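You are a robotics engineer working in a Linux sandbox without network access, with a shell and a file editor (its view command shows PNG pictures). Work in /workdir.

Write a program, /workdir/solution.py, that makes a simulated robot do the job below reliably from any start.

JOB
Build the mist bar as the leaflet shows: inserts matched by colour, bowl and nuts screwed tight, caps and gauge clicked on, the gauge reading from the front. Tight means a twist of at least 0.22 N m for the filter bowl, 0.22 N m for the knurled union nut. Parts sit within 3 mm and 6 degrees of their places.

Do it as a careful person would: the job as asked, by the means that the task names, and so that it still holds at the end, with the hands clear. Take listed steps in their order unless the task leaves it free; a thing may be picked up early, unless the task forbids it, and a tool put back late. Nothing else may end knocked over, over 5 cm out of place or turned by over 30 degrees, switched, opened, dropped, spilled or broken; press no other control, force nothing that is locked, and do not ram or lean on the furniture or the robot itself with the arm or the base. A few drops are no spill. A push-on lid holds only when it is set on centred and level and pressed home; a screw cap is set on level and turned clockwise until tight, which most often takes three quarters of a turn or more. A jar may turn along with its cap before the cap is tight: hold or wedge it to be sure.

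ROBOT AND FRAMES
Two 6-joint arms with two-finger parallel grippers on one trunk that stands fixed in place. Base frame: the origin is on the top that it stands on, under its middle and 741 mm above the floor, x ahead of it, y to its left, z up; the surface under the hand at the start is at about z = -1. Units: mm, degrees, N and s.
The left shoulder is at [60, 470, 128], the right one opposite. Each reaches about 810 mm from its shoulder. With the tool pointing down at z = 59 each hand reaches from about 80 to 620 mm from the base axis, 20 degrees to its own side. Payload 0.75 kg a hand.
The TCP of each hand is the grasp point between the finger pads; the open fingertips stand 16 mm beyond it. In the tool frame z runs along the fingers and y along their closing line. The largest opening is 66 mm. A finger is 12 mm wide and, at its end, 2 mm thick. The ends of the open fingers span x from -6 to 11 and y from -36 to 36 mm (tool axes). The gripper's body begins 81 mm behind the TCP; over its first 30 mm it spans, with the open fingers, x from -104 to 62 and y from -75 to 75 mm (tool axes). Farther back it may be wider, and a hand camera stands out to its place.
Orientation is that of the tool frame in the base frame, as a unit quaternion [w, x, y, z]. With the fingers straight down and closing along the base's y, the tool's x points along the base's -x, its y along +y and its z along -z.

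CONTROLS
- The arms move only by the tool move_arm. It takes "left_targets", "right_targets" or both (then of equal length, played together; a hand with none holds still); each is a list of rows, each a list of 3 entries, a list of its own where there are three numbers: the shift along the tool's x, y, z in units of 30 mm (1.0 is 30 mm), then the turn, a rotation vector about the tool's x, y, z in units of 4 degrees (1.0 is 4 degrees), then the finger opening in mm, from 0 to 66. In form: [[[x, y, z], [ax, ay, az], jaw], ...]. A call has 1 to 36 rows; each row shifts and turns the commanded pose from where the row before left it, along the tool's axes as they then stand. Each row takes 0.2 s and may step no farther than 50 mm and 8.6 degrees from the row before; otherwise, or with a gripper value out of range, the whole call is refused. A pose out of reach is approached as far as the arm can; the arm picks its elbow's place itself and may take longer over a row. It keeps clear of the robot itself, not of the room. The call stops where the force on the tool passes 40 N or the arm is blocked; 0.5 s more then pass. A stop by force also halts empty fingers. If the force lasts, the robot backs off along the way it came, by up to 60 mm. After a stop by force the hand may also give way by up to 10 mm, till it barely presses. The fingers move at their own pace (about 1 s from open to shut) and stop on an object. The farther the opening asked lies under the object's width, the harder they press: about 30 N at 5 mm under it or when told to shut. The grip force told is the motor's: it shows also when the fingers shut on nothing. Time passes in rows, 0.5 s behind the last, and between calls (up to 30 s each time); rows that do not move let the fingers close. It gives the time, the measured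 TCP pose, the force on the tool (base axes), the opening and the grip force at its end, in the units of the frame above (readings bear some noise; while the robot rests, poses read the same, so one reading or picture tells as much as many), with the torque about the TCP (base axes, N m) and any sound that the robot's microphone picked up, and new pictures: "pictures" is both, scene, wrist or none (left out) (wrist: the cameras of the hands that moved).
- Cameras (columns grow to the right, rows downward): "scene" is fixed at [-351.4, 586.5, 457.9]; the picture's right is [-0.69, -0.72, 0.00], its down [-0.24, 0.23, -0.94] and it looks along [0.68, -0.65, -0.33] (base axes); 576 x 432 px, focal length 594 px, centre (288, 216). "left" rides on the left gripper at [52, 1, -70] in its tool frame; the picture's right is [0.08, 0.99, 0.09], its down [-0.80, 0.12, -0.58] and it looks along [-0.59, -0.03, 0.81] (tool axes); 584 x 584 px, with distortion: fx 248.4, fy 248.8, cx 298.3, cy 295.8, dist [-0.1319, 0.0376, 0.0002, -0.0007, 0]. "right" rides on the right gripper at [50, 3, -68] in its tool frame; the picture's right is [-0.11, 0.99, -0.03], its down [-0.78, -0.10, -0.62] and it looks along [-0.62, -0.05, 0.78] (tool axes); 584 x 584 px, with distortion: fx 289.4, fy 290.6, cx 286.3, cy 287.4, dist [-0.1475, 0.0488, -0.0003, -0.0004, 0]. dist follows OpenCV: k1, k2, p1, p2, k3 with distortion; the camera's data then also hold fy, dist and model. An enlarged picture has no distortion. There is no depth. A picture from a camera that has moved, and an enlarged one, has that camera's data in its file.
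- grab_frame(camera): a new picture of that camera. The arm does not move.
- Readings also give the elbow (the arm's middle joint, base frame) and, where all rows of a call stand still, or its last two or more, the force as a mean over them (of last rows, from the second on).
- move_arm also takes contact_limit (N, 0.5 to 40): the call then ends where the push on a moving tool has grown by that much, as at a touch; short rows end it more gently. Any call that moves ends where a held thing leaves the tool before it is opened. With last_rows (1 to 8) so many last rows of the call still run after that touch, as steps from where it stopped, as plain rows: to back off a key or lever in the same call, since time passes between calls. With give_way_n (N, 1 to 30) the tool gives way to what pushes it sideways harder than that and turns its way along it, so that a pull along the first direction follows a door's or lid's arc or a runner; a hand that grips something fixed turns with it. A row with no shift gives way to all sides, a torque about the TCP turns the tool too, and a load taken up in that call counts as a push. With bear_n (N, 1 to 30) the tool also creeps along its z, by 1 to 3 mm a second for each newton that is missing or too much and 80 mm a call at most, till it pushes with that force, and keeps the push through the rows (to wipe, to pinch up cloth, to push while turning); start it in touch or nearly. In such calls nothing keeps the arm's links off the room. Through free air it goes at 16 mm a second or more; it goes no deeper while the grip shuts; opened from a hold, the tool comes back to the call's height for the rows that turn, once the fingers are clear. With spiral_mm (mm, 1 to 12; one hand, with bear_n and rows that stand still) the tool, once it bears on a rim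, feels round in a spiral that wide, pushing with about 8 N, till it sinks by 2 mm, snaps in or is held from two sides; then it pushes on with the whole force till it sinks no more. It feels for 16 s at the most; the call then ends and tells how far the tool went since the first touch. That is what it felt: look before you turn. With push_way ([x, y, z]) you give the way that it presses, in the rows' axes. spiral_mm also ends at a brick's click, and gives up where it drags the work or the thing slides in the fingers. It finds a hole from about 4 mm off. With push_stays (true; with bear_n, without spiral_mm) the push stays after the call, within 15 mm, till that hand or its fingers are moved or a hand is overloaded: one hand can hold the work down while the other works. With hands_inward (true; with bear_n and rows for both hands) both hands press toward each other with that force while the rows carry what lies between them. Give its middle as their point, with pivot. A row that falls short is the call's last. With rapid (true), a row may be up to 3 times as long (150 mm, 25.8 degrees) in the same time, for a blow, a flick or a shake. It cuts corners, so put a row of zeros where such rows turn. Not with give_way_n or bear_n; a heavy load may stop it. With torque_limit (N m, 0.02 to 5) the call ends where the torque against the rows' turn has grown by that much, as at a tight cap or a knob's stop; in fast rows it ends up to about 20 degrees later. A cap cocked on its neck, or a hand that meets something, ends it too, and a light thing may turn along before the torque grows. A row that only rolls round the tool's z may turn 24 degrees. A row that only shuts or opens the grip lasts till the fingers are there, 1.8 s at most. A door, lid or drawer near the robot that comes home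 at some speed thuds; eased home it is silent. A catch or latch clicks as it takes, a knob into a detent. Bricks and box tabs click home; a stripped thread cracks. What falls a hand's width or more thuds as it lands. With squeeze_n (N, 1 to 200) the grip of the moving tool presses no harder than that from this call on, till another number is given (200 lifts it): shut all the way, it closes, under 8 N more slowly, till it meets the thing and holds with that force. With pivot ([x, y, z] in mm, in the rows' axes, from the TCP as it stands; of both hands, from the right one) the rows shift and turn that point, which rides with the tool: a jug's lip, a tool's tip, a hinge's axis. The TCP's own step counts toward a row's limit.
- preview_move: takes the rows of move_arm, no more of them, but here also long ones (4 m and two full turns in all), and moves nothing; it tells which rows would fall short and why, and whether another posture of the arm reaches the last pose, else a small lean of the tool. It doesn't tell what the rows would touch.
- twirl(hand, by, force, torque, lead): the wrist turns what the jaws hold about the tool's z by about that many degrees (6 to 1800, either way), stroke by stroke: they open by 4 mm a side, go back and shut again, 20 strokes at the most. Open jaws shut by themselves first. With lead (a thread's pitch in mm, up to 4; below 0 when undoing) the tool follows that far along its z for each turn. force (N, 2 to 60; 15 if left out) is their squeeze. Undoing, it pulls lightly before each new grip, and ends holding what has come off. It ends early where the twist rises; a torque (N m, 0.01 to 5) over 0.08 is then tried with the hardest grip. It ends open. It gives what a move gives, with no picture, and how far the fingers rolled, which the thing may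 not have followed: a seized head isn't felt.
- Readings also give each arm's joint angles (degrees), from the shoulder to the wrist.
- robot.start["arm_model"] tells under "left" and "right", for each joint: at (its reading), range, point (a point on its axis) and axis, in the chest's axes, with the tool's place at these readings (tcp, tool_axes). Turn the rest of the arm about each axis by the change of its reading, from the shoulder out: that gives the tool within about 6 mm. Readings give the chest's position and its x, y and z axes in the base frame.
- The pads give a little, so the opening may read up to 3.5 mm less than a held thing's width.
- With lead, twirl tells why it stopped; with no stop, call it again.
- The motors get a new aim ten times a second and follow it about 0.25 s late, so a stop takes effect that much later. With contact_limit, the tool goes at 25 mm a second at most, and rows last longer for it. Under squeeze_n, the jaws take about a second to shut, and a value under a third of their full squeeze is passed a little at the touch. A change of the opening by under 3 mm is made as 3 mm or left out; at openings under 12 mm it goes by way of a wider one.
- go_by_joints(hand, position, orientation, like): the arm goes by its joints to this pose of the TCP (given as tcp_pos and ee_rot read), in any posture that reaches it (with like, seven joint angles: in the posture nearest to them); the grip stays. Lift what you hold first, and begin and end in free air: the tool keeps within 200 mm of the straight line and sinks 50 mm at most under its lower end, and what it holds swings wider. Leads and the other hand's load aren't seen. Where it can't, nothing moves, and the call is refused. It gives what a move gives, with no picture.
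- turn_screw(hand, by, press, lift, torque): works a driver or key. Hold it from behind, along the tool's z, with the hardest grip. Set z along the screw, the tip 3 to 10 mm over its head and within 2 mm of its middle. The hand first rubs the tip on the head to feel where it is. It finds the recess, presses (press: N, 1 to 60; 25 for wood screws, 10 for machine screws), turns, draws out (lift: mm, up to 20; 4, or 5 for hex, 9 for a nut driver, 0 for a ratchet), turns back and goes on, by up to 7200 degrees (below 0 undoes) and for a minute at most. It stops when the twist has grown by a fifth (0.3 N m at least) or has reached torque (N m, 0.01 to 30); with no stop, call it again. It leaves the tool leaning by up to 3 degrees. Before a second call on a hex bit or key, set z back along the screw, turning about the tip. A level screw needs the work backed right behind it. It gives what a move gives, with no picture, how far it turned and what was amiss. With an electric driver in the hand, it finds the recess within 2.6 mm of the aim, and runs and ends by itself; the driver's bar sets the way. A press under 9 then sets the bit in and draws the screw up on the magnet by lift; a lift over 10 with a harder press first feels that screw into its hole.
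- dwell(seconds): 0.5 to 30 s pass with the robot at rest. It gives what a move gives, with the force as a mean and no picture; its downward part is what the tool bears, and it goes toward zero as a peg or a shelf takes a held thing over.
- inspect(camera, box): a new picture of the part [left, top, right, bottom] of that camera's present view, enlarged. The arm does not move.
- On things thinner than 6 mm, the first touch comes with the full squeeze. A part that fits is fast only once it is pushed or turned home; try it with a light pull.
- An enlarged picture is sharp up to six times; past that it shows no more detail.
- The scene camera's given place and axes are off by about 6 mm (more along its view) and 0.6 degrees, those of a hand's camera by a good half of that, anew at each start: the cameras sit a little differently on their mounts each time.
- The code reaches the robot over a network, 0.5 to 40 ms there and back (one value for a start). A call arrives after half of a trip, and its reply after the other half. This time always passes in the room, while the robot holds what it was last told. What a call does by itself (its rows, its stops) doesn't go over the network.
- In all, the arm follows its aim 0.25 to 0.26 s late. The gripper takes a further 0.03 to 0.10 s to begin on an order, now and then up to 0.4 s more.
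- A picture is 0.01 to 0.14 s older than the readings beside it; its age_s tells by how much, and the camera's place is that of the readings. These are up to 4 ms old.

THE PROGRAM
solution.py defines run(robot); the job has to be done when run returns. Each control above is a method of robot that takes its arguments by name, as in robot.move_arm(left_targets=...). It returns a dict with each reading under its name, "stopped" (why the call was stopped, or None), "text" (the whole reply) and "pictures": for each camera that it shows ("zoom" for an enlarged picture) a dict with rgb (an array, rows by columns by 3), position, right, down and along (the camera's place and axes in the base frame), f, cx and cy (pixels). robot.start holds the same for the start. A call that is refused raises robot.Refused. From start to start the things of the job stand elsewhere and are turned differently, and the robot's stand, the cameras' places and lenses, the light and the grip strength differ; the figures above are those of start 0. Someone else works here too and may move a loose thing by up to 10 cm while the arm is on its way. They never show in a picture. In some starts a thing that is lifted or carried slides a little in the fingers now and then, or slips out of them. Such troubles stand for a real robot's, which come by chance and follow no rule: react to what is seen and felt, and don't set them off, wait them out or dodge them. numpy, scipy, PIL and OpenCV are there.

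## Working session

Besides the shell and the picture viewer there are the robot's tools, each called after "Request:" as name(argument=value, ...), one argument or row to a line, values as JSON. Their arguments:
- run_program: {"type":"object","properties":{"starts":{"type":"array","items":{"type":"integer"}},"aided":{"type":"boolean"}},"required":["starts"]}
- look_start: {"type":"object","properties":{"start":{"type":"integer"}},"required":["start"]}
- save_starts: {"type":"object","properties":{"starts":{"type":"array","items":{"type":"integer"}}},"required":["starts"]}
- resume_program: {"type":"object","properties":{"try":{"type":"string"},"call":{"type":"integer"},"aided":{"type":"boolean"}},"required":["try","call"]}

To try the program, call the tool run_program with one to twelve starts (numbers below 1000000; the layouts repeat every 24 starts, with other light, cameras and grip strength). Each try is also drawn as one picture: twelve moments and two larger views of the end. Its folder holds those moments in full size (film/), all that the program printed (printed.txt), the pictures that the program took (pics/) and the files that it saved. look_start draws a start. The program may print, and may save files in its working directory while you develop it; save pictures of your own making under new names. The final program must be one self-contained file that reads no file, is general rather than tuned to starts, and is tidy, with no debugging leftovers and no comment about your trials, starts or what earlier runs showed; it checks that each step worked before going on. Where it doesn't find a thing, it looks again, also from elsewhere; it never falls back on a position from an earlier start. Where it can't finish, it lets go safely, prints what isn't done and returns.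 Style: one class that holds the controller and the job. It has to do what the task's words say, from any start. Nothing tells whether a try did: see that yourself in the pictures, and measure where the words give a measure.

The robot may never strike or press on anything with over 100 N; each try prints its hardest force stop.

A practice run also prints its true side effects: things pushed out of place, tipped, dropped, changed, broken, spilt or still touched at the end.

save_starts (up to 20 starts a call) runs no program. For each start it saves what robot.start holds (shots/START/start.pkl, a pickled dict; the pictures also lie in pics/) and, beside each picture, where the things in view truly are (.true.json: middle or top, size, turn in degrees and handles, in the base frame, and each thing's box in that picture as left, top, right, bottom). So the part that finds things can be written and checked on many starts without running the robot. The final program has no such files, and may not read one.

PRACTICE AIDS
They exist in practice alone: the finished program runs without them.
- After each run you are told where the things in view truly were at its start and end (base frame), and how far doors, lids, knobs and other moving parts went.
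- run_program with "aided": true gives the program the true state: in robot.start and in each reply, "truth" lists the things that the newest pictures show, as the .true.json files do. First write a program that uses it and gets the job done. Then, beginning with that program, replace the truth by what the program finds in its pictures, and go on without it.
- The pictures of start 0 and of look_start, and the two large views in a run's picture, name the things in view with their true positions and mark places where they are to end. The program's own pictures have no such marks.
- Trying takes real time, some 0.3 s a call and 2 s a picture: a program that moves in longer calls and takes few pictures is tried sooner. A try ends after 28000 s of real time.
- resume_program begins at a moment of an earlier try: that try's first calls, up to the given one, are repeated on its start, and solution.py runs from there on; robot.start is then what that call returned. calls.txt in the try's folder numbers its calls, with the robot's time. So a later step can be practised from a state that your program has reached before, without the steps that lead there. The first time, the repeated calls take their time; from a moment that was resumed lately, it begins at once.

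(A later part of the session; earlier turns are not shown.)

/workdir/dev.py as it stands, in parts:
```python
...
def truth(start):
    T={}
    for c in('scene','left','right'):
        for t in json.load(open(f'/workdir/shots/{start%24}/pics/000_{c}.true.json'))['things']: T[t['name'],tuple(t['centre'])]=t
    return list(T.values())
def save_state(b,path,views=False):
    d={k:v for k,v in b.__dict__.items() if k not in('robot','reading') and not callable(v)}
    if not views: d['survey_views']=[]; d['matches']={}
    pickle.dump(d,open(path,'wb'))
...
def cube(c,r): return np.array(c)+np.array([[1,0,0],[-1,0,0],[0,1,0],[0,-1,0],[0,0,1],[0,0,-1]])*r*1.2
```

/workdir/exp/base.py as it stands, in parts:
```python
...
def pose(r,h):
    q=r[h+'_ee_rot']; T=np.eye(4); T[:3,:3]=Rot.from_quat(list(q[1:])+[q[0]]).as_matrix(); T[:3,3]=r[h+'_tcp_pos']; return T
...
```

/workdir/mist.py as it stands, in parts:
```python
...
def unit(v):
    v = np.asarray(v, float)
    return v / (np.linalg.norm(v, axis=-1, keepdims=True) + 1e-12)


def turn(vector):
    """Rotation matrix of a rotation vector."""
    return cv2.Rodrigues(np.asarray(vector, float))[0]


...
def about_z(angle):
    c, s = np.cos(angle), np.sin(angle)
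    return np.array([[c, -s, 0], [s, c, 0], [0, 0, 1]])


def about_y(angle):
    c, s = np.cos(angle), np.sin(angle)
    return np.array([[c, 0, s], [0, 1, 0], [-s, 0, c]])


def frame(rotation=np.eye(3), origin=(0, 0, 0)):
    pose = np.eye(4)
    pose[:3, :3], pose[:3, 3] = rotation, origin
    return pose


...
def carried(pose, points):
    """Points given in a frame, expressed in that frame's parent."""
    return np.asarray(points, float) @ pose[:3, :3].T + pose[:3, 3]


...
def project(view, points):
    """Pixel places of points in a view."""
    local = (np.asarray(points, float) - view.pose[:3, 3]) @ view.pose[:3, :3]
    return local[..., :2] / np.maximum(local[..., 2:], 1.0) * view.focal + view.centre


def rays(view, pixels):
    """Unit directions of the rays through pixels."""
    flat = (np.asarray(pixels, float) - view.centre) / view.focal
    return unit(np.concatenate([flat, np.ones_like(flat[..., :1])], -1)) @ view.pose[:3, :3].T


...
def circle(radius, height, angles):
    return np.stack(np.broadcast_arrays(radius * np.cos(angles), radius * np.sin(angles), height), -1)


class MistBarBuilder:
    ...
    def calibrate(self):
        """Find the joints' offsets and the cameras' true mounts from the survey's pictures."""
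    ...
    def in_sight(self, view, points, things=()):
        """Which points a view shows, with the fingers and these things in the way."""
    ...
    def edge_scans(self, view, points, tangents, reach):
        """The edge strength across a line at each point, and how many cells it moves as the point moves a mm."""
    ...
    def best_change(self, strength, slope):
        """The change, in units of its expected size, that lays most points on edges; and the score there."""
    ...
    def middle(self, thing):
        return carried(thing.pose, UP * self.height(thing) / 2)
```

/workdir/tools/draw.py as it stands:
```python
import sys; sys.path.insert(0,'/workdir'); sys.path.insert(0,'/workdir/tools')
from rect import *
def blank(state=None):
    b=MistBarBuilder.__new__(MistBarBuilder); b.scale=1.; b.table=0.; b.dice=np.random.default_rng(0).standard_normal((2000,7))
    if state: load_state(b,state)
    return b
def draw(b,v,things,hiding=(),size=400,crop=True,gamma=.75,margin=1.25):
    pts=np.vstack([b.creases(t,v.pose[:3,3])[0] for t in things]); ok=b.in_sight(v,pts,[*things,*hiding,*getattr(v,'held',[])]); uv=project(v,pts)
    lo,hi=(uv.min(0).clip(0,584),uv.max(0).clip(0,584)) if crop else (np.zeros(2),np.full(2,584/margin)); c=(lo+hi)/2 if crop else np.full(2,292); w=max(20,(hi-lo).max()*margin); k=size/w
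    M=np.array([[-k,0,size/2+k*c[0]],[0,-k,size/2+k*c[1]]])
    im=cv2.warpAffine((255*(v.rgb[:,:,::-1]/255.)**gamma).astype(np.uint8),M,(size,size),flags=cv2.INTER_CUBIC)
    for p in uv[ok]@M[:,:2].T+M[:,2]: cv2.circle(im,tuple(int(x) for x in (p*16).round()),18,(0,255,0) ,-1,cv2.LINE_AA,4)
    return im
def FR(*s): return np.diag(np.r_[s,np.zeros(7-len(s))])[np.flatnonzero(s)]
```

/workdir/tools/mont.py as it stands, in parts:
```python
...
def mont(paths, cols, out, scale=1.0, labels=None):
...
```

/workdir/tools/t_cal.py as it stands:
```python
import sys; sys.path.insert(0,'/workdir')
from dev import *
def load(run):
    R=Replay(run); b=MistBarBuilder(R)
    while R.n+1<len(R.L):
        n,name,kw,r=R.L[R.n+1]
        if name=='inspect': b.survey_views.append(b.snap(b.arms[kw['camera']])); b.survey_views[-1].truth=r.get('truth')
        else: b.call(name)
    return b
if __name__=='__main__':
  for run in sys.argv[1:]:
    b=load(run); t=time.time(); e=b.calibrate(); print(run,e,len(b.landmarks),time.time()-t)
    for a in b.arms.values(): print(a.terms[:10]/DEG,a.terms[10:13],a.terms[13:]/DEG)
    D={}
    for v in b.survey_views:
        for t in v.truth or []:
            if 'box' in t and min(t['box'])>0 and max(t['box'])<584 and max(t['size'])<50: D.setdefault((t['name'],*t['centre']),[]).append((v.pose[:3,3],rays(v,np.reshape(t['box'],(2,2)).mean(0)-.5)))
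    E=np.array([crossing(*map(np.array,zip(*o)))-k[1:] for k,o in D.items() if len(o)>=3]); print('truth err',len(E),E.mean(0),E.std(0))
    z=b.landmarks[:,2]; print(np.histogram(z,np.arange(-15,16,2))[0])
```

Request:
run_program(
  starts=[1,3,13,14,18,19,22],
  aided=true,
)

```text
start 1: the program ran to its end; ended at 100 s after 48 calls; force stops 0; side effects: none; picture: runs/030_start1/film.png
truly, at the start (base frame, mm): filter seal middle [488.0, -421.0, 19.0], turned 153.0 degrees; filter screen middle [627.0, -98.0, 26.0], turned 55.0 degrees; flow insert middle [438.0, 355.0, 19.0], turned -145.0 degrees; riser tube middle [522.0, 219.0, 31.0], turned 57.0 degrees; flow insert middle [427.0, 230.0, 19.0], turned 141.0 degrees; riser tube middle [227.0, 130.0, 31.0], turned -74.0 degrees; flow insert middle [432.0, 292.0, 19.0], turned 84.0 degrees; riser tube middle [534.0, 172.0, 31.0], turned -122.0 degrees; filter bowl middle [402.0, -404.0, 30.0], turned 23.0 degrees; pressure gauge middle [369.0, -162.0, 14.0], turned 69.0 degrees; knurled union nut middle [319.0, 240.0, 15.0], turned -53.0 degrees; mist cap middle [359.0, 239.0, 16.0], turned 180.0 degrees; knurled union nut middle [334.0, 316.0, 15.0], turned 177.0 degrees; mist cap middle [385.0, 288.0, 16.0], turned 53.0 degrees; knurled union nut middle [311.0, 366.0, 15.0], turned 163.0 degrees; mist cap middle [384.0, 371.0, 16.0], turned 117.0 degrees
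truly, at the end (base frame, mm): filter seal middle [488.0, -421.0, 19.0], turned 153.0 degrees; filter screen middle [627.0, -98.0, 26.0], turned 55.0 degrees; flow insert middle [438.0, 355.0, 19.0], turned -145.0 degrees; riser tube middle [522.0, 219.0, 31.0], turned 57.0 degrees; flow insert middle [427.0, 230.0, 19.0], turned 141.0 degrees; riser tube middle [227.0, 130.0, 31.0], turned -74.0 degrees; flow insert middle [432.0, 292.0, 19.0], turned 84.0 degrees; riser tube middle [534.0, 172.0, 31.0], turned -122.0 degrees; filter bowl middle [402.0, -404.0, 30.0], turned 23.0 degrees; pressure gauge middle [369.0, -162.0, 14.0], turned 69.0 degrees; knurled union nut middle [319.0, 240.0, 15.0], turned -53.0 degrees; mist cap middle [359.0, 239.0, 16.0], turned 180.0 degrees; knurled union nut middle [334.0, 316.0, 15.0], turned 177.0 degrees; mist cap middle [385.0, 288.0, 16.0], turned 53.0 degrees; knurled union nut middle [311.0, 366.0, 15.0], turned 163.0 degrees; mist cap middle [384.0, 371.0, 16.0], turned 117.0 degrees

start 3: the program ran to its end; ended at 99 s after 48 calls; force stops 0; side effects: none; picture: runs/030_start3/film.png
truly, at the start (base frame, mm): filter seal middle [205.0, 285.0, 15.0], turned -132.0 degrees; filter screen middle [416.0, 227.0, 22.0], turned 12.0 degrees; flow insert middle [346.0, -413.0, 15.0], turned 35.0 degrees; riser tube middle [351.0, -81.0, 27.0], turned 106.0 degrees; flow insert middle [289.0, -304.0, 15.0], turned -118.0 degrees; riser tube middle [243.0, -147.0, 0.0], turned 20.0 degrees; flow insert middle [318.0, -359.0, 15.0], turned -82.0 degrees; riser tube middle [304.0, -562.0, 27.0], turned 3.0 degrees; filter bowl middle [307.0, 264.0, 26.0], turned -19.0 degrees; pressure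 gauge middle [304.0, 93.0, 10.0], turned 78.0 degrees; knurled union nut middle [401.0, -252.0, 11.0], turned -157.0 degrees; mist cap middle [345.0, -277.0, 12.0], turned -165.0 degrees; knurled union nut middle [434.0, -313.0, 11.0], turned 150.0 degrees; mist cap middle [372.0, -341.0, 12.0], turned -91.0 degrees; knurled union nut middle [447.0, -364.0, 11.0], turned 102.0 degrees; mist cap middle [387.0, -397.0, 12.0], turned -63.0 degrees
truly, at the end (base frame, mm): filter seal middle [205.0, 285.0, 15.0], turned -132.0 degrees; filter screen middle [416.0, 227.0, 22.0], turned 12.0 degrees; flow insert middle [346.0, -413.0, 15.0], turned 35.0 degrees; riser tube middle [351.0, -81.0, 27.0], turned 106.0 degrees; flow insert middle [289.0, -304.0, 15.0], turned -118.0 degrees; riser tube middle [243.0, -147.0, 0.0], turned 20.0 degrees; flow insert middle [318.0, -359.0, 15.0], turned -82.0 degrees; riser tube middle [304.0, -562.0, 27.0], turned 3.0 degrees; filter bowl middle [307.0, 264.0, 26.0], turned -19.0 degrees; pressure gauge middle [304.0, 93.0, 10.0], turned 78.0 degrees; knurled union nut middle [401.0, -252.0, 11.0], turned -157.0 degrees; mist cap middle [345.0, -277.0, 12.0], turned -165.0 degrees; knurled union nut middle [434.0, -313.0, 11.0], turned 150.0 degrees; mist cap middle [372.0, -341.0, 12.0], turned -91.0 degrees; knurled union nut middle [447.0, -364.0, 11.0], turned 102.0 degrees; mist cap middle [387.0, -397.0, 12.0], turned -63.0 degrees

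start 13: the program ran to its end; ended at 101 s after 48 calls; force stops 0; side effects: none; picture: runs/030_start13/film.png
truly, at the start (base frame, mm): filter seal middle [296.0, 354.0, 16.0], turned -20.0 degrees; filter screen middle [163.0, 111.0, 4.0], turned -96.0 degrees; flow insert middle [81.0, -279.0, 16.0], turned 92.0 degrees; riser tube middle [362.0, -220.0, 28.0], turned 95.0 degrees; flow insert middle [116.0, -160.0, 16.0], turned 159.0 degrees; riser tube middle [417.0, -174.0, 28.0], turned -123.0 degrees; flow insert middle [99.0, -220.0, 16.0], turned 0.0 degrees; riser tube middle [104.0, -305.0, 11.0], turned 159.0 degrees; filter bowl middle [384.0, 463.0, 16.0], turned 75.0 degrees; pressure gauge middle [334.0, 240.0, 30.0], turned -97.0 degrees; knurled union nut middle [233.0, -206.0, 12.0], turned -31.0 degrees; mist cap middle [171.0, -163.0, 13.0], turned -81.0 degrees; knurled union nut middle [217.0, -265.0, 12.0], turned -45.0 degrees; mist cap middle [145.0, -234.0, 13.0], turned 15.0 degrees; knurled union nut middle [205.0, -316.0, 12.0], turned -29.0 degrees; mist cap middle [157.0, -290.0, 13.0], turned 93.0 degrees
truly, at the end (base frame, mm): filter seal middle [296.0, 354.0, 16.0], turned -20.0 degrees; filter screen middle [163.0, 111.0, 4.0], turned -96.0 degrees; flow insert middle [81.0, -279.0, 16.0], turned 92.0 degrees; riser tube middle [362.0, -220.0, 28.0], turned 95.0 degrees; flow insert middle [116.0, -160.0, 16.0], turned 159.0 degrees; riser tube middle [417.0, -174.0, 28.0], turned -123.0 degrees; flow insert middle [99.0, -220.0, 16.0], turned 0.0 degrees; riser tube middle [104.0, -305.0, 11.0], turned 159.0 degrees; filter bowl middle [384.0, 463.0, 16.0], turned 75.0 degrees; pressure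 gauge middle [334.0, 240.0, 30.0], turned -97.0 degrees; knurled union nut middle [233.0, -206.0, 12.0], turned -31.0 degrees; mist cap middle [171.0, -163.0, 13.0], turned -81.0 degrees; knurled union nut middle [217.0, -265.0, 12.0], turned -45.0 degrees; mist cap middle [145.0, -234.0, 13.0], turned 15.0 degrees; knurled union nut middle [205.0, -316.0, 12.0], turned -29.0 degrees; mist cap middle [157.0, -290.0, 13.0], turned 93.0 degrees

start 14: the program ran to its end; ended at 100 s after 48 calls; force stops 0; side effects: none; picture: runs/030_start14/film.png
truly, at the start (base frame, mm): filter seal middle [227.0, 398.0, 23.0], turned 3.0 degrees; filter screen middle [94.0, 91.0, 30.0], turned 156.0 degrees; flow insert middle [109.0, -285.0, 23.0], turned -72.0 degrees; riser tube middle [372.0, -441.0, 35.0], turned -178.0 degrees; flow insert middle [186.0, -163.0, 23.0], turned 31.0 degrees; riser tube middle [378.0, 51.0, 35.0], turned -10.0 degrees; flow insert middle [134.0, -229.0, 23.0], turned -81.0 degrees; riser tube middle [445.0, -160.0, 35.0], turned 28.0 degrees; filter bowl middle [336.0, 421.0, 28.0], turned 107.0 degrees; pressure gauge middle [248.0, 257.0, 28.0], turned 76.0 degrees; knurled union nut middle [273.0, -230.0, 19.0], turned 5.0 degrees; mist cap middle [218.0, -203.0, 20.0], turned -66.0 degrees; knurled union nut middle [239.0, -269.0, 19.0], turned -151.0 degrees; mist cap middle [191.0, -262.0, 20.0], turned 125.0 degrees; knurled union nut middle [208.0, -326.0, 19.0], turned 12.0 degrees; mist cap middle [155.0, -311.0, 20.0], turned -138.0 degrees
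truly, at the end (base frame, mm): filter seal middle [227.0, 398.0, 23.0], turned 3.0 degrees; filter screen middle [94.0, 91.0, 30.0], turned 156.0 degrees; flow insert middle [109.0, -285.0, 23.0], turned -72.0 degrees; riser tube middle [372.0, -441.0, 35.0], turned -178.0 degrees; flow insert middle [186.0, -163.0, 23.0], turned 31.0 degrees; riser tube middle [378.0, 51.0, 35.0], turned -10.0 degrees; flow insert middle [134.0, -229.0, 23.0], turned -81.0 degrees; riser tube middle [445.0, -160.0, 35.0], turned 28.0 degrees; filter bowl middle [336.0, 421.0, 28.0], turned 107.0 degrees; pressure gauge middle [248.0, 257.0, 28.0], turned 76.0 degrees; knurled union nut middle [273.0, -230.0, 19.0], turned 5.0 degrees; mist cap middle [218.0, -203.0, 20.0], turned -66.0 degrees; knurled union nut middle [239.0, -269.0, 19.0], turned -151.0 degrees; mist cap middle [191.0, -262.0, 20.0], turned 125.0 degrees; knurled union nut middle [208.0, -326.0, 19.0], turned 12.0 degrees; mist cap middle [155.0, -311.0, 20.0], turned -138.0 degrees

start 18: the program ran to its end; ended at 97 s after 48 calls; force stops 0; side effects: none; picture: runs/030_start18/film.png
truly, at the start (base frame, mm): filter seal middle [433.0, 313.0, 25.0], turned -157.0 degrees; filter screen middle [415.0, 24.0, 31.0], turned 80.0 degrees; flow insert middle [238.0, -425.0, 25.0], turned -137.0 degrees; riser tube middle [411.0, -161.0, 37.0], turned -10.0 degrees; flow insert middle [241.0, -299.0, 25.0], turned 18.0 degrees; riser tube middle [166.0, -228.0, 37.0], turned -180.0 degrees; flow insert middle [223.0, -353.0, 25.0], turned 144.0 degrees; riser tube middle [309.0, -192.0, 9.0], turned -175.0 degrees; filter bowl middle [477.0, 246.0, 42.0], turned -178.0 degrees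; pressure gauge middle [410.0, 193.0, 39.0], turned -152.0 degrees; knurled union nut middle [355.0, -300.0, 21.0], turned 71.0 degrees; mist cap middle [294.0, -290.0, 21.0], turned -58.0 degrees; knurled union nut middle [362.0, -375.0, 21.0], turned -102.0 degrees; mist cap middle [290.0, -356.0, 21.0], turned -128.0 degrees; knurled union nut middle [343.0, -425.0, 21.0], turned 70.0 degrees; mist cap middle [295.0, -436.0, 21.0], turned -1.0 degrees
truly, at the end (base frame, mm): filter seal middle [433.0, 313.0, 25.0], turned -157.0 degrees; filter screen middle [415.0, 24.0, 31.0], turned 80.0 degrees; flow insert middle [238.0, -425.0, 25.0], turned -137.0 degrees; riser tube middle [411.0, -161.0, 37.0], turned -10.0 degrees; flow insert middle [241.0, -299.0, 25.0], turned 18.0 degrees; riser tube middle [166.0, -228.0, 37.0], turned -180.0 degrees; flow insert middle [223.0, -353.0, 25.0], turned 144.0 degrees; riser tube middle [309.0, -192.0, 9.0], turned -175.0 degrees; filter bowl middle [477.0, 246.0, 42.0], turned -178.0 degrees; pressure gauge middle [410.0, 193.0, 39.0], turned -152.0 degrees; knurled union nut middle [355.0, -300.0, 21.0], turned 71.0 degrees; mist cap middle [294.0, -290.0, 21.0], turned -58.0 degrees; knurled union nut middle [362.0, -375.0, 21.0], turned -102.0 degrees; mist cap middle [290.0, -356.0, 21.0], turned -128.0 degrees; knurled union nut middle [343.0, -425.0, 21.0], turned 70.0 degrees; mist cap middle [295.0, -436.0, 21.0], turned -1.0 degrees

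start 19: the program ran to its end; ended at 100 s after 48 calls; force stops 0; side effects: none; picture: runs/030_start19/film.png
truly, at the start (base frame, mm): filter seal middle [330.0, 315.0, 23.0], turned -44.0 degrees; filter screen middle [350.0, 27.0, 29.0], turned -157.0 degrees; flow insert middle [197.0, -275.0, 23.0], turned 8.0 degrees; riser tube middle [281.0, -22.0, 7.0], turned -65.0 degrees; flow insert middle [203.0, -150.0, 23.0], turned 34.0 degrees; riser tube middle [126.0, 32.0, 34.0], turned -133.0 degrees; flow insert middle [200.0, -213.0, 23.0], turned 154.0 degrees; riser tube middle [53.0, -205.0, 34.0], turned -14.0 degrees; filter bowl middle [290.0, 510.0, 23.0], turned 66.0 degrees; pressure gauge middle [337.0, 193.0, 37.0], turned -113.0 degrees; knurled union nut middle [318.0, -150.0, 19.0], turned -146.0 degrees; mist cap middle [268.0, -147.0, 19.0], turned 127.0 degrees; knurled union nut middle [325.0, -212.0, 19.0], turned -95.0 degrees; mist cap middle [260.0, -204.0, 19.0], turned 165.0 degrees; knurled union nut middle [324.0, -270.0, 19.0], turned 163.0 degrees; mist cap middle [256.0, -287.0, 19.0], turned 81.0 degrees
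truly, at the end (base frame, mm): filter seal middle [330.0, 315.0, 23.0], turned -44.0 degrees; filter screen middle [350.0, 27.0, 29.0], turned -157.0 degrees; flow insert middle [197.0, -275.0, 23.0], turned 8.0 degrees; riser tube middle [281.0, -22.0, 7.0], turned -65.0 degrees; flow insert middle [203.0, -150.0, 23.0], turned 34.0 degrees; riser tube middle [126.0, 32.0, 34.0], turned -133.0 degrees; flow insert middle [200.0, -213.0, 23.0], turned 154.0 degrees; riser tube middle [53.0, -205.0, 34.0], turned -14.0 degrees; filter bowl middle [290.0, 510.0, 23.0], turned 66.0 degrees; pressure gauge middle [337.0, 193.0, 37.0], turned -113.0 degrees; knurled union nut middle [318.0, -150.0, 19.0], turned -146.0 degrees; mist cap middle [268.0, -147.0, 19.0], turned 127.0 degrees; knurled union nut middle [325.0, -212.0, 19.0], turned -95.0 degrees; mist cap middle [260.0, -204.0, 19.0], turned 165.0 degrees; knurled union nut middle [324.0, -270.0, 19.0], turned 163.0 degrees; mist cap middle [256.0, -287.0, 19.0], turned 81.0 degrees

start 22: the program ran to its end; ended at 99 s after 48 calls; force stops 0; side effects: none; picture: runs/030_start22/film.png
truly, at the start (base frame, mm): filter seal middle [263.0, -264.0, 17.0], turned -125.0 degrees; filter screen middle [15.0, -178.0, 22.0], turned -5.0 degrees; flow insert middle [373.0, 125.0, 17.0], turned -170.0 degrees; riser tube middle [117.0, 298.0, 27.0], turned -42.0 degrees; flow insert middle [281.0, 61.0, 17.0], turned -37.0 degrees; riser tube middle [98.0, 153.0, 27.0], turned 56.0 degrees; flow insert middle [327.0, 93.0, 17.0], turned 116.0 degrees; riser tube middle [-11.0, 116.0, 27.0], turned 153.0 degrees; filter bowl middle [190.0, -290.0, 32.0], turned -126.0 degrees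; pressure gauge middle [172.0, -204.0, 29.0], turned -48.0 degrees; knurled union nut middle [217.0, 155.0, 13.0], turned -94.0 degrees; mist cap middle [252.0, 109.0, 13.0], turned -155.0 degrees; knurled union nut middle [256.0, 176.0, 13.0], turned 179.0 degrees; mist cap middle [291.0, 133.0, 13.0], turned 7.0 degrees; knurled union nut middle [322.0, 209.0, 13.0], turned 34.0 degrees; mist cap middle [338.0, 164.0, 13.0], turned -42.0 degrees
truly, at the end (base frame, mm): filter seal middle [263.0, -264.0, 17.0], turned -125.0 degrees; filter screen middle [15.0, -178.0, 22.0], turned -5.0 degrees; flow insert middle [373.0, 125.0, 17.0], turned -170.0 degrees; riser tube middle [117.0, 298.0, 27.0], turned -42.0 degrees; flow insert middle [281.0, 61.0, 17.0], turned -37.0 degrees; riser tube middle [98.0, 153.0, 27.0], turned 56.0 degrees; flow insert middle [327.0, 93.0, 17.0], turned 116.0 degrees; riser tube middle [-11.0, 116.0, 27.0], turned 153.0 degrees; filter bowl middle [190.0, -290.0, 32.0], turned -126.0 degrees; pressure gauge middle [172.0, -204.0, 29.0], turned -48.0 degrees; knurled union nut middle [217.0, 155.0, 13.0], turned -94.0 degrees; mist cap middle [252.0, 109.0, 13.0], turned -155.0 degrees; knurled union nut middle [256.0, 176.0, 13.0], turned 179.0 degrees; mist cap middle [291.0, 133.0, 13.0], turned 7.0 degrees; knurled union nut middle [322.0, 209.0, 13.0], turned 34.0 degrees; mist cap middle [338.0, 164.0, 13.0], turned -42.0 degrees
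```

```bash
cd /workdir
cat > tools/mkstates.py <<'E'
from t_cal import *
for run in sys.argv[1:]:
    b=load(run); t=time.time(); e=b.calibrate(); n=int(run.split('start')[-1])
    D={}
    for v in b.survey_views:
        for t_ in v.truth or []:
            if 'box' in t_ and min(t_['box'])>0 and max(t_['box'])<584 and max(t_['size'])<50: D.setdefault((t_['name'],*t_['centre']),[]).append((v.pose[:3,3],rays(v,np.reshape(t_['box'],(2,2)).mean(0)-.5)))
    z=b.landmarks[:,2]; h,ed=np.histogram(z,np.arange(-20,25,2))
    print(n,round(e,2),len(b.landmarks),round(time.time()-t,1),h,min(t['foot_top_z'][0] for t in truth(n)))
    save_state(b,f'/workdir/state/v{n}.pkl',True)
E
cd tools; (python mkstates.py ../runs/010_start* ../runs/030_start1 ../runs/030_start3 & python mkstates.py ../runs/030_start{13,14,18,19,22}; wait); cd ..; python - <<'E'
import sys; sys.path.insert(0,'/workdir/tools')
from draw import *
b=blank('state/v13.pkl')
mont([v.rgb[:,:,::-1].copy() for v in b.survey_views],6,'viz/a.png',.55)
E
```

```text
0 0.21 343 7.2 [  0   0   0   0   0   0   0   5  46 140  13   2   1   1   0   0   2   1   6   0   2   2] -1.0
11 0.21 415 7.2 [  0   0   0   4  48 181  92   6   0   1   0   0   0   0   0   1   1   1   0   0   0   1] -6.0
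12 0.22 520 7.6 [  0   0   0   1   2  10 216  66   1   0   0   0   2   1   0   2   1   0   0   0   0   0] -8.0
1 0.21 149 6.6 [ 0  0  0  0  0  1 44 60  7  0  0  0  0  0  2  0  0  0  0  0  0  0] -6.0
3 0.23 411 6.2 [  0   0   2   9  23  68 106  11   1   2   1   2   8   3   5   5   3   7   3   3   7   3] -15.0
13 0.19 639 7.5 [  0   0   0   6  57 283  63   1   2   1   2   8   4   6   7   5   5   5   4   4  10   7] -21.0
14 0.24 278 7.2 [ 0  0  0  0  0  0  0  0  3 57 54  8  4  1  0  0  0  4  1  1  4  3] -8.0
18 0.2 231 6.5 [ 0  0  0  0  0  0  0  0  0  5 77 21  5  0  0  2  0  1  3  2  3  3] -6.0
19 0.21 390 7.5 [  0   0   0   1   0   0   0   4  58 192  14   0   2   1   3   3   2   2   4   2   3   0] -10.0
22 0.26 280 6.5 [  0   0   0   0   0   1   2  29 104  37   1   1   2   0   0   0   0   1   5   0   3   2] -6.0
```

View /workdir/viz/a.png

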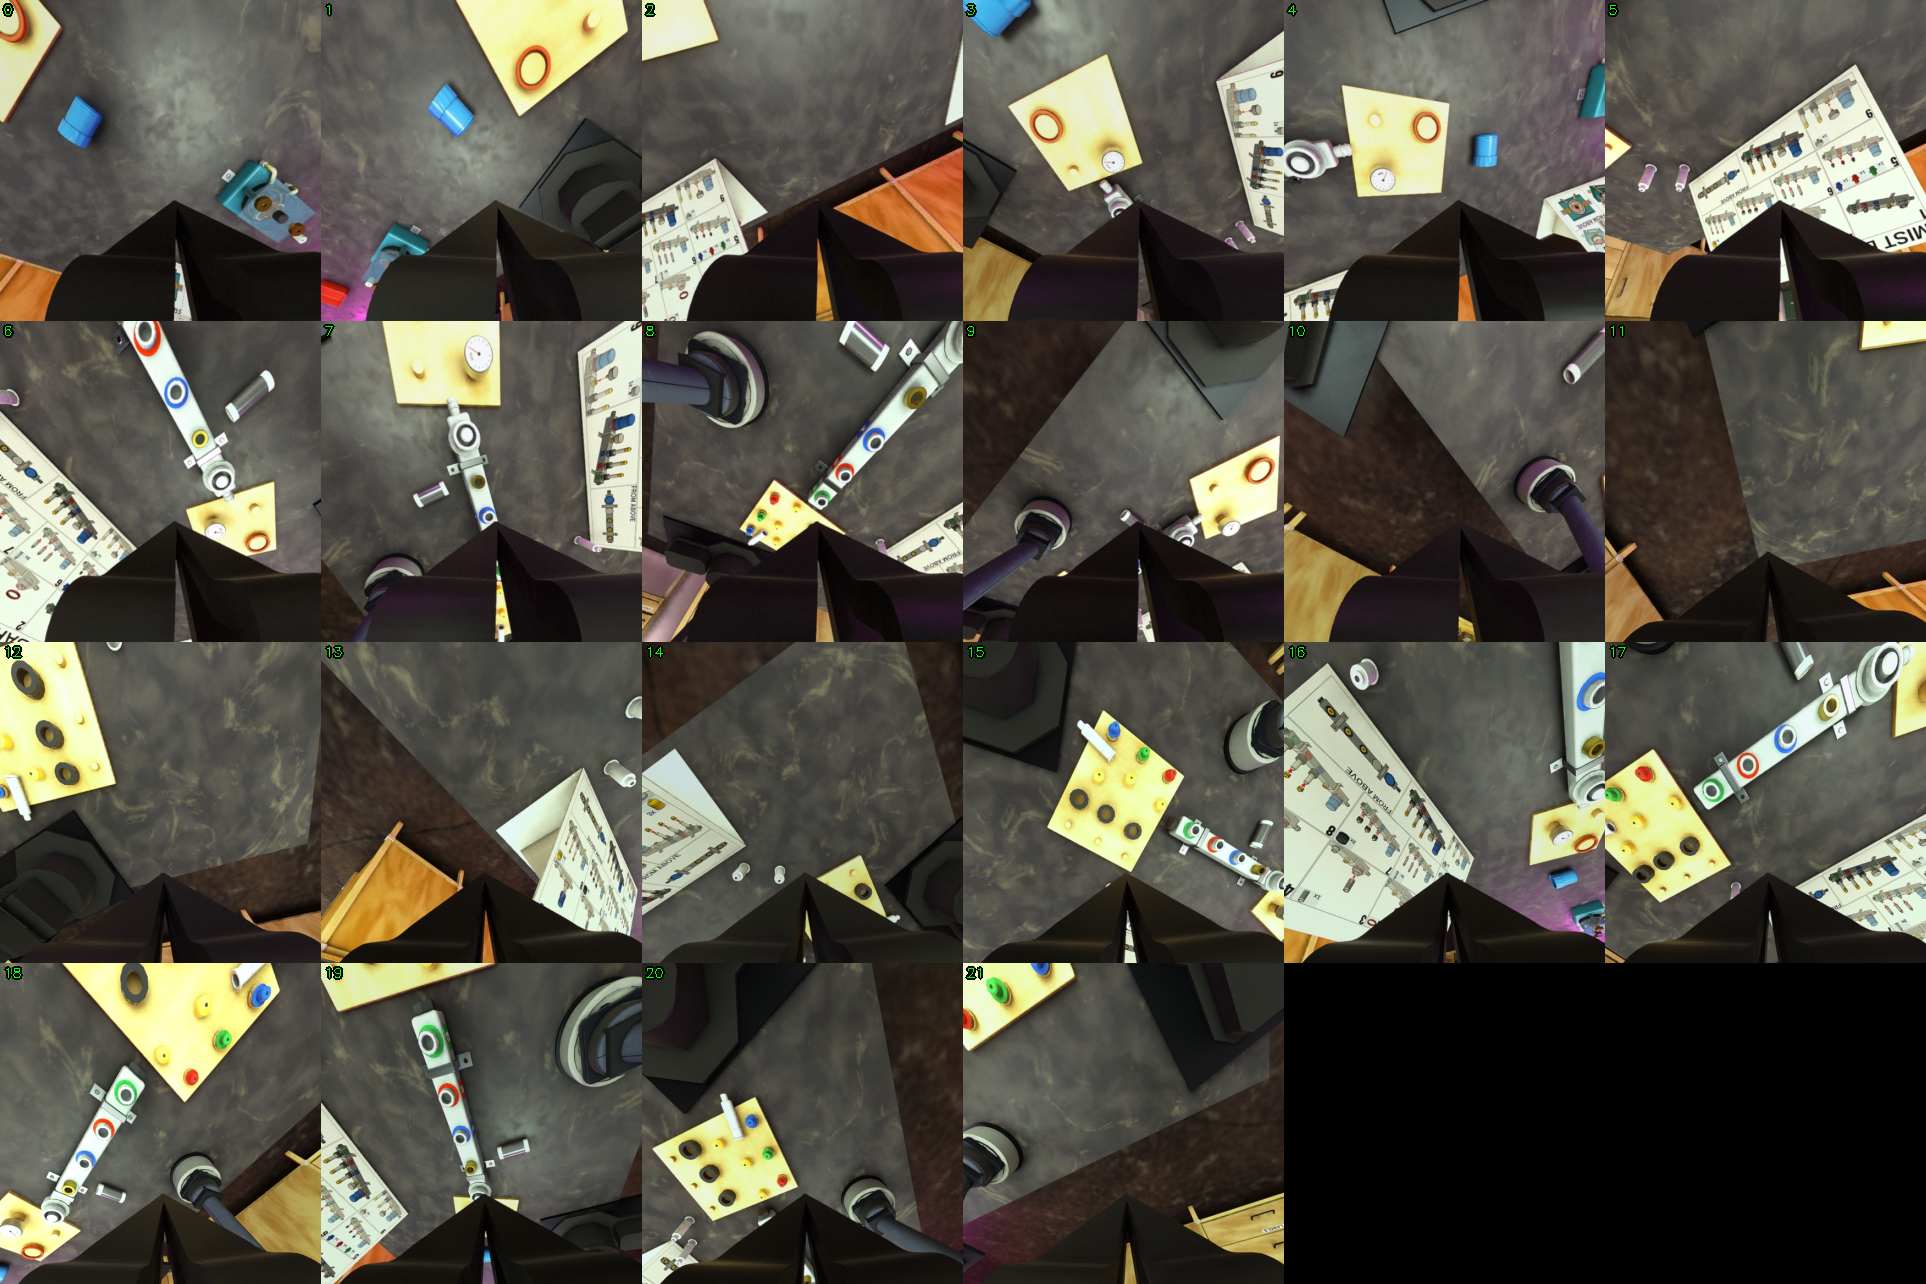

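```bash
cd /workdir && python - <<'E'
import sys; sys.path.insert(0,'/workdir/tools')
from draw import *
ims=[]
for n in (13,0):
  b=blank(f'state/v{n}.pkl')
  for a in b.arms.values():
    V=[v for v in b.survey_views if v.arm is a]; v=V[0]
    im=np.mean([u.rgb for u in V],0); c=project(v,carried(v.tool,[0,0,16])); k=6
    M=np.array([[k,0,240-k*c[0]],[0,k,60-k*c[1]]]); o=cv2.warpAffine((255*(im[:,:,::-1]/255)**.5).astype(np.uint8),M,(480,300),flags=cv2.INTER_CUBIC)
    for s in(1,-1):
      for z,x0,x1,yi,yo in FINGER[:3]:
        for x,col in((x0,(0,0,255)),(x1,(0,255,0))):
          p=project(v,carried(v.tool,[x,s*yo,z]))@M[:,:2].T+M[:,2]; cv2.circle(o,tuple(int(t) for t in p),2,col,-1)
    ims.append(o)
V=pickle.load(open('runs/027_start0/views.pkl','rb'))
b=blank('state/v0.pkl')
d=pickle.load(open('shots/0/start.pkl','rb'))
for h in HANDS: ims.append(cv2.resize((255*(d['pictures'][h]['rgb'][220:585,:,::-1]/255)**.5).astype(np.uint8),(480,300)))
mont(ims,3,'viz/a.png')
E
```

```text
(no output)
```

View /workdir/viz/a.png

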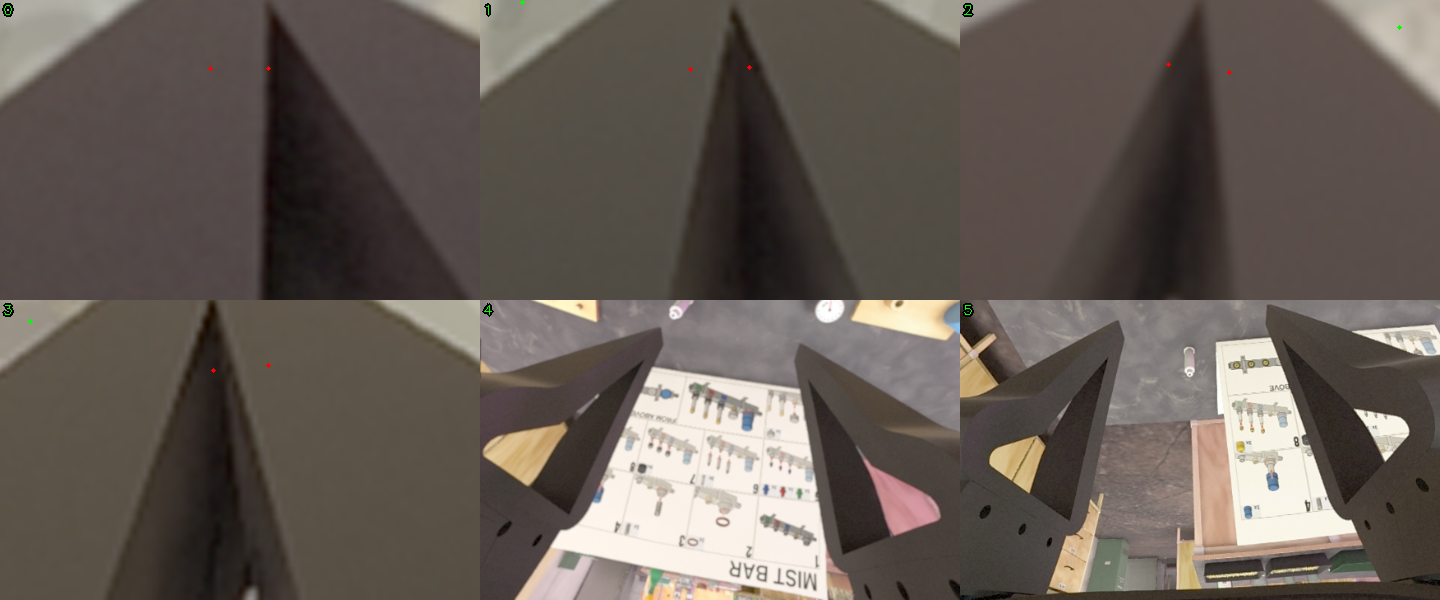

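```bash
cd /workdir && cat > /tmp/tip.py <<'E'
import sys; sys.path.insert(0,'/workdir/tools')
from draw import *
from scipy.optimize import minimize
def startview(b,a,n):
    p=pickle.load(open(f'/workdir/shots/{n}/start.pkl','rb'))['pictures'][a.name]
    K=np.array([[p['f'],0,p['cx']-.5],[0,p['fy'],p['cy']-.5],[0,0,1]]); K2=np.array([[400,0,292],[0,400,200],[0,0,1.]])
    im=cv2.undistort(p['rgb'],K,np.array(p['dist'],float),None,K2)
    return Record(arm=a,pose=a.mount@frame(turn(a.terms[13:]),a.terms[10:13]),tool=np.eye(4),jaw=65.9,rgb=im,focal=400.,centre=np.array([292,200.]))
def segs(jaw,M):
    pts=[];tan=[];lab=[]
    for s in(1,-1):
        c=(np.array(M)+[0,jaw/2,0])*[1,s,1]
        for k,(p,q) in enumerate(zip(c[:-1],c[1:])):
            if jaw<20 and k>1: continue
            m=np.linspace(p,q,10)[1:-1] if k!=1 else np.linspace(p,q,4)[1:-1]; pts+=list(m); tan+=[unit(q-p)]*len(m); lab+=[(s,k)]*len(m)
    return np.array(pts),np.array(tan),lab
M=np.array(eval(sys.argv[1]))
ims=[];R=[];RES=[];R2=[]
for n in (0,1,3,11,12,13,14,18,19,22):
  b=blank(f'/workdir/state/v{n}.pkl')
  for a in b.arms.values():
    V=[v for v in b.survey_views if v.arm is a]; vo=startview(b,a,n)
    vs=Record(arm=a,pose=vo.pose,tool=np.eye(4),jaw=0,rgb=np.mean([u.rgb for u in V],0).astype(np.uint8),focal=V[0].focal,centre=V[0].centre)
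    sh=np.zeros(3)
    for reach in(4,1.5,1):
        S=[b.edge_scans(v,segs(v.jaw,M)[0]+sh,segs(v.jaw,M)[1],reach) for v in(vo,vs)]
        ch,sc=b.best_change(np.vstack([s[0] for s in S]),np.vstack([s[1] for s in S])*2.5); sh+=ch*2.5
    S=[b.edge_scans(v,segs(v.jaw,M)[0]+sh,segs(v.jaw,M)[1],1.5) for v in(vo,vs)]
    RES.append(np.concatenate([(s[0].argmax(1)-SCAN)/np.linalg.norm(s[1],axis=1) for s in S]))
    print(n,a.name,sh,round(sc,2)); R.append(sh)
print(np.mean(R,0),np.std(R,0)); r=np.median(RES,0); print(r[:26],r[26:52],r[52:62],r[62:],sep='\n')
E
python /tmp/tip.py "[(13,8,0),(8.8,1.3,16),(8.8,0,16),(-1,0,16),(-7,1.3,0)]"
```

```text
0 left [-0.47  0.25 -0.15] 0.49
0 right [-0.7  -0.29  0.97] 0.54
1 left [-0.47  0.1  -0.43] 0.55
1 right [ 0.17  0.54 -0.65] 0.51
3 left [ 0.1  -0.61 -0.01] 0.53
3 right [-0.75 -0.29 -1.28] 0.54
11 left [-0.25 -0.12 -0.72] 0.58
11 right [-0.25  0.16 -0.58] 0.44
12 left [-1.01 -0.22 -0.34] 0.51
12 right [ 0.11  0.15 -1.6 ] 0.41
13 left [-1.05 -0.24 -1.03] 0.52
13 right [-0.38  0.52 -1.49] 0.5
14 left [-1.32 -0.67 -1.49] 0.48
14 right [ 0.37  0.65 -0.81] 0.47
18 left [-1.28  0.08 -1.52] 0.57
18 right [-0.65 -0.09 -0.78] 0.49
19 left [-0.8   0.31 -0.17] 0.47
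19 right [-0.4   0.3  -0.75] 0.47
22 left [-1.5  -0.52 -1.59] 0.5
22 right [-1.09  0.02 -1.18] 0.49
[-0.58  0.   -0.78] [0.52 0.37 0.64]
[ 0.35  0.24  0.13  0.06  0.   -0.1  -0.19 -0.27 -0.28 -0.34 -0.1  -0.13 -0.13 -0.15 -0.17 -0.14 -0.14 -0.07  0.    0.07  0.14  0.2   0.24  0.27  0.32  0.39]
[-0.31 -0.23 -0.23 -0.09 -0.03  0.03  0.19  0.27  0.21  0.34  0.1   0.07  0.07  0.07  0.07  0.11  0.14  0.07 -0.07 -0.07 -0.14 -0.17 -0.26 -0.22 -0.32 -0.33]
[ 0.71  0.64  0.57  0.53  0.44  0.37  0.34  0.25 -0.18 -0.34]
[-0.69 -0.63 -0.55 -0.49 -0.44 -0.35 -0.35 -0.26  0.22  0.32]
```

```bash
cd /workdir
cat > tools/label.py <<'E'
import sys; sys.path.insert(0,'/workdir/tools')
from draw import *
KIND={'filter seal':'seal','filter screen':'screen','flow insert':'insert','riser tube':'riser','filter bowl':'bowl','pressure gauge':'gauge','knurled union nut':'nut','mist cap':'cap'}
STARTS=(0,1,3,11,12,13,14,18,19,22)
def best_views(b,p,n=4):
    V=[v for v in b.survey_views if b.in_sight(v,cube(p,20)).all()]
    return sorted(V,key=lambda v:np.linalg.norm(v.pose[:3,3]-p))[:n]
if __name__=='__main__':
  for n in map(int,sys.argv[1:]):
    b=blank(f'/workdir/state/v{n}.pkl'); T=[t for t in truth(n) if t['name'] in KIND]
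    b.scale=np.mean([max(t['size'])/70 for t in T if t['name']=='riser tube']); out=[]
    for t in T:
        k=KIND[t['name']]; V=best_views(b,t['centre']); res=[]
        for yaw in (range(0,360,20) if t['tilt']>5 else [0]):
            th=Record(kind=k,pose=frame(about_z(yaw*DEG)@about_y(t['tilt']*DEG))); th.pose[:3,3]=t['centre']-b.middle(th)
            sc=b.fit([th],V,FR(6,6,3,0,0,.15*(t['tilt']>5)),(12,4,2)); res.append((sc,yaw,th))
        sc,_,th=max(res); th.score=sc; th.true=np.array(t['centre']); th.nv=len(V); out.append(th)
    E=np.array([b.middle(t)-t.true for t in out]); m=np.median(E,0)
    print(n,round(b.scale,3),m,' '.join(f"{t.kind[:3]}{t.score:.2f}"+('!' if np.linalg.norm(e-m)>5 else '')+(f'[{t.nv}]' if t.nv<4 else '') for t,e in zip(out,E)))
    pickle.dump((b.scale,out),open(f'/workdir/state/lab{n}.pkl','wb'))
E
(python tools/label.py 0 1 3 11 12 & python tools/label.py 13 14 18 19 22; wait)
```

```text
0 1.0 [ 2.48 -1.06 -0.44] sea0.44[3] scr0.46 ins0.43 ris0.54 ins0.43[3] ris0.51 ins0.43 ris0.52[3] bow0.51 gau0.52 nut0.57 cap0.39 nut0.65 cap0.36 nut0.64 cap0.39
1 1.057 [-4.6   3.98  0.11] sea0.35 scr0.49[3] ins0.45 ris0.60 ins0.43 ris0.37 ins0.43 ris0.55 bow0.50! gau0.51 nut0.68 cap0.42 nut0.65 cap0.40 nut0.70 cap0.39
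3 1.029 [6.35 3.94 2.  ] sea0.41 scr0.44 ins0.15! ris0.49 ins0.38[3] ris0.51 ins0.39[3] ris0.43![1] bow0.48 gau0.49 nut0.62 cap0.38[3] nut0.57[3] cap0.23! nut0.57 cap0.31
11 1.014 [ 3.1 -2.2 -2.6] sea0.38![2] scr0.43! ins0.42[3] ris0.42 ins0.38 ris0.44 ins0.41 ris0.44[3] bow0.47! gau0.38 nut0.67[3] cap0.40 nut0.64[3] cap0.35 nut0.61[3] cap0.43[2]
12 0.971 [3.01 0.71 1.69] sea0.36[3] scr0.52[2] ins0.45 ris0.43 ins0.41 ris0.46[2] ins0.42 ris0.47[3] bow0.50[2] gau0.51 nut0.70 cap0.27 nut0.68 cap0.30 nut0.70 cap0.24
13 1.043 [ 0.26  2.61 -0.21] sea0.42 scr0.56 ins0.45 ris0.54[2] ins0.43 ris0.52 ins0.42 ris0.49 bow0.46 gau0.45 nut0.68 cap0.34 nut0.71 cap0.36 nut0.69 cap0.38
14 1.029 [ 3.91 -4.16  1.2 ] sea0.41 scr0.40 ins0.48[1] ris0.45 ins0.43 ris0.46 ins0.47[2] ris0.50 bow0.49[3] gau0.44 nut0.69[3] cap0.31[3] nut0.72[3] cap0.27[3] nut0.64 cap0.37[2]
18 1.057 [ 0.4  -5.4   1.88] sea0.44[3] scr0.47 ins0.43 ris0.52 ins0.40 ris0.55 ins0.44 ris0.48 bow0.51[3] gau0.45[2] nut0.52[3] cap0.42 nut0.62 cap0.41 nut0.68 cap0.45
19 1.043 [4.09 2.6  0.85] sea0.37! scr0.46 ins0.47[3] ris0.52 ins0.47[3] ris0.48[3] ins0.47[3] ris0.48[3] bow0.54![3] gau0.48 nut0.67 cap0.34[3] nut0.58[3] cap0.27![3] nut0.64[3] cap0.33[3]
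22 0.929 [-2.41 -0.99  2.95] sea0.42 scr0.44 ins0.42 ris0.52[3] ins0.42 ris0.50[2] ins0.44 ris0.46 bow0.45 gau0.41[3] nut0.65 cap0.32 nut0.65 cap0.33 nut0.62 cap0.35
```

```bash
cd /workdir && cat > /tmp/c.py <<'E'
import sys; sys.path.insert(0,'/workdir/tools')
from label import *
ims=[]
for n in STARTS:
    b=blank(f'/workdir/state/v{n}.pkl'); b.scale,L=pickle.load(open(f'/workdir/state/lab{n}.pkl','rb'))
    for t in sorted(L,key=lambda t:t.kind):
        v=best_views(b,b.middle(t))[-1 if t.kind!='cap' else 0]; c=project(v,b.middle(t)); k=1.5*np.linalg.norm(v.pose[:3,3]-b.middle(t))/v.focal
        ims.append(cv2.warpAffine(v.rgb[:,:,::-1],np.array([[k,0,55-k*c[0]],[0,k,55-k*c[1]]]),(110,110),flags=cv2.INTER_CUBIC))
mont(ims,16,'/workdir/viz/a.png',1,['']*160)
E
python /tmp/c.py
```

```text
(no output)
```

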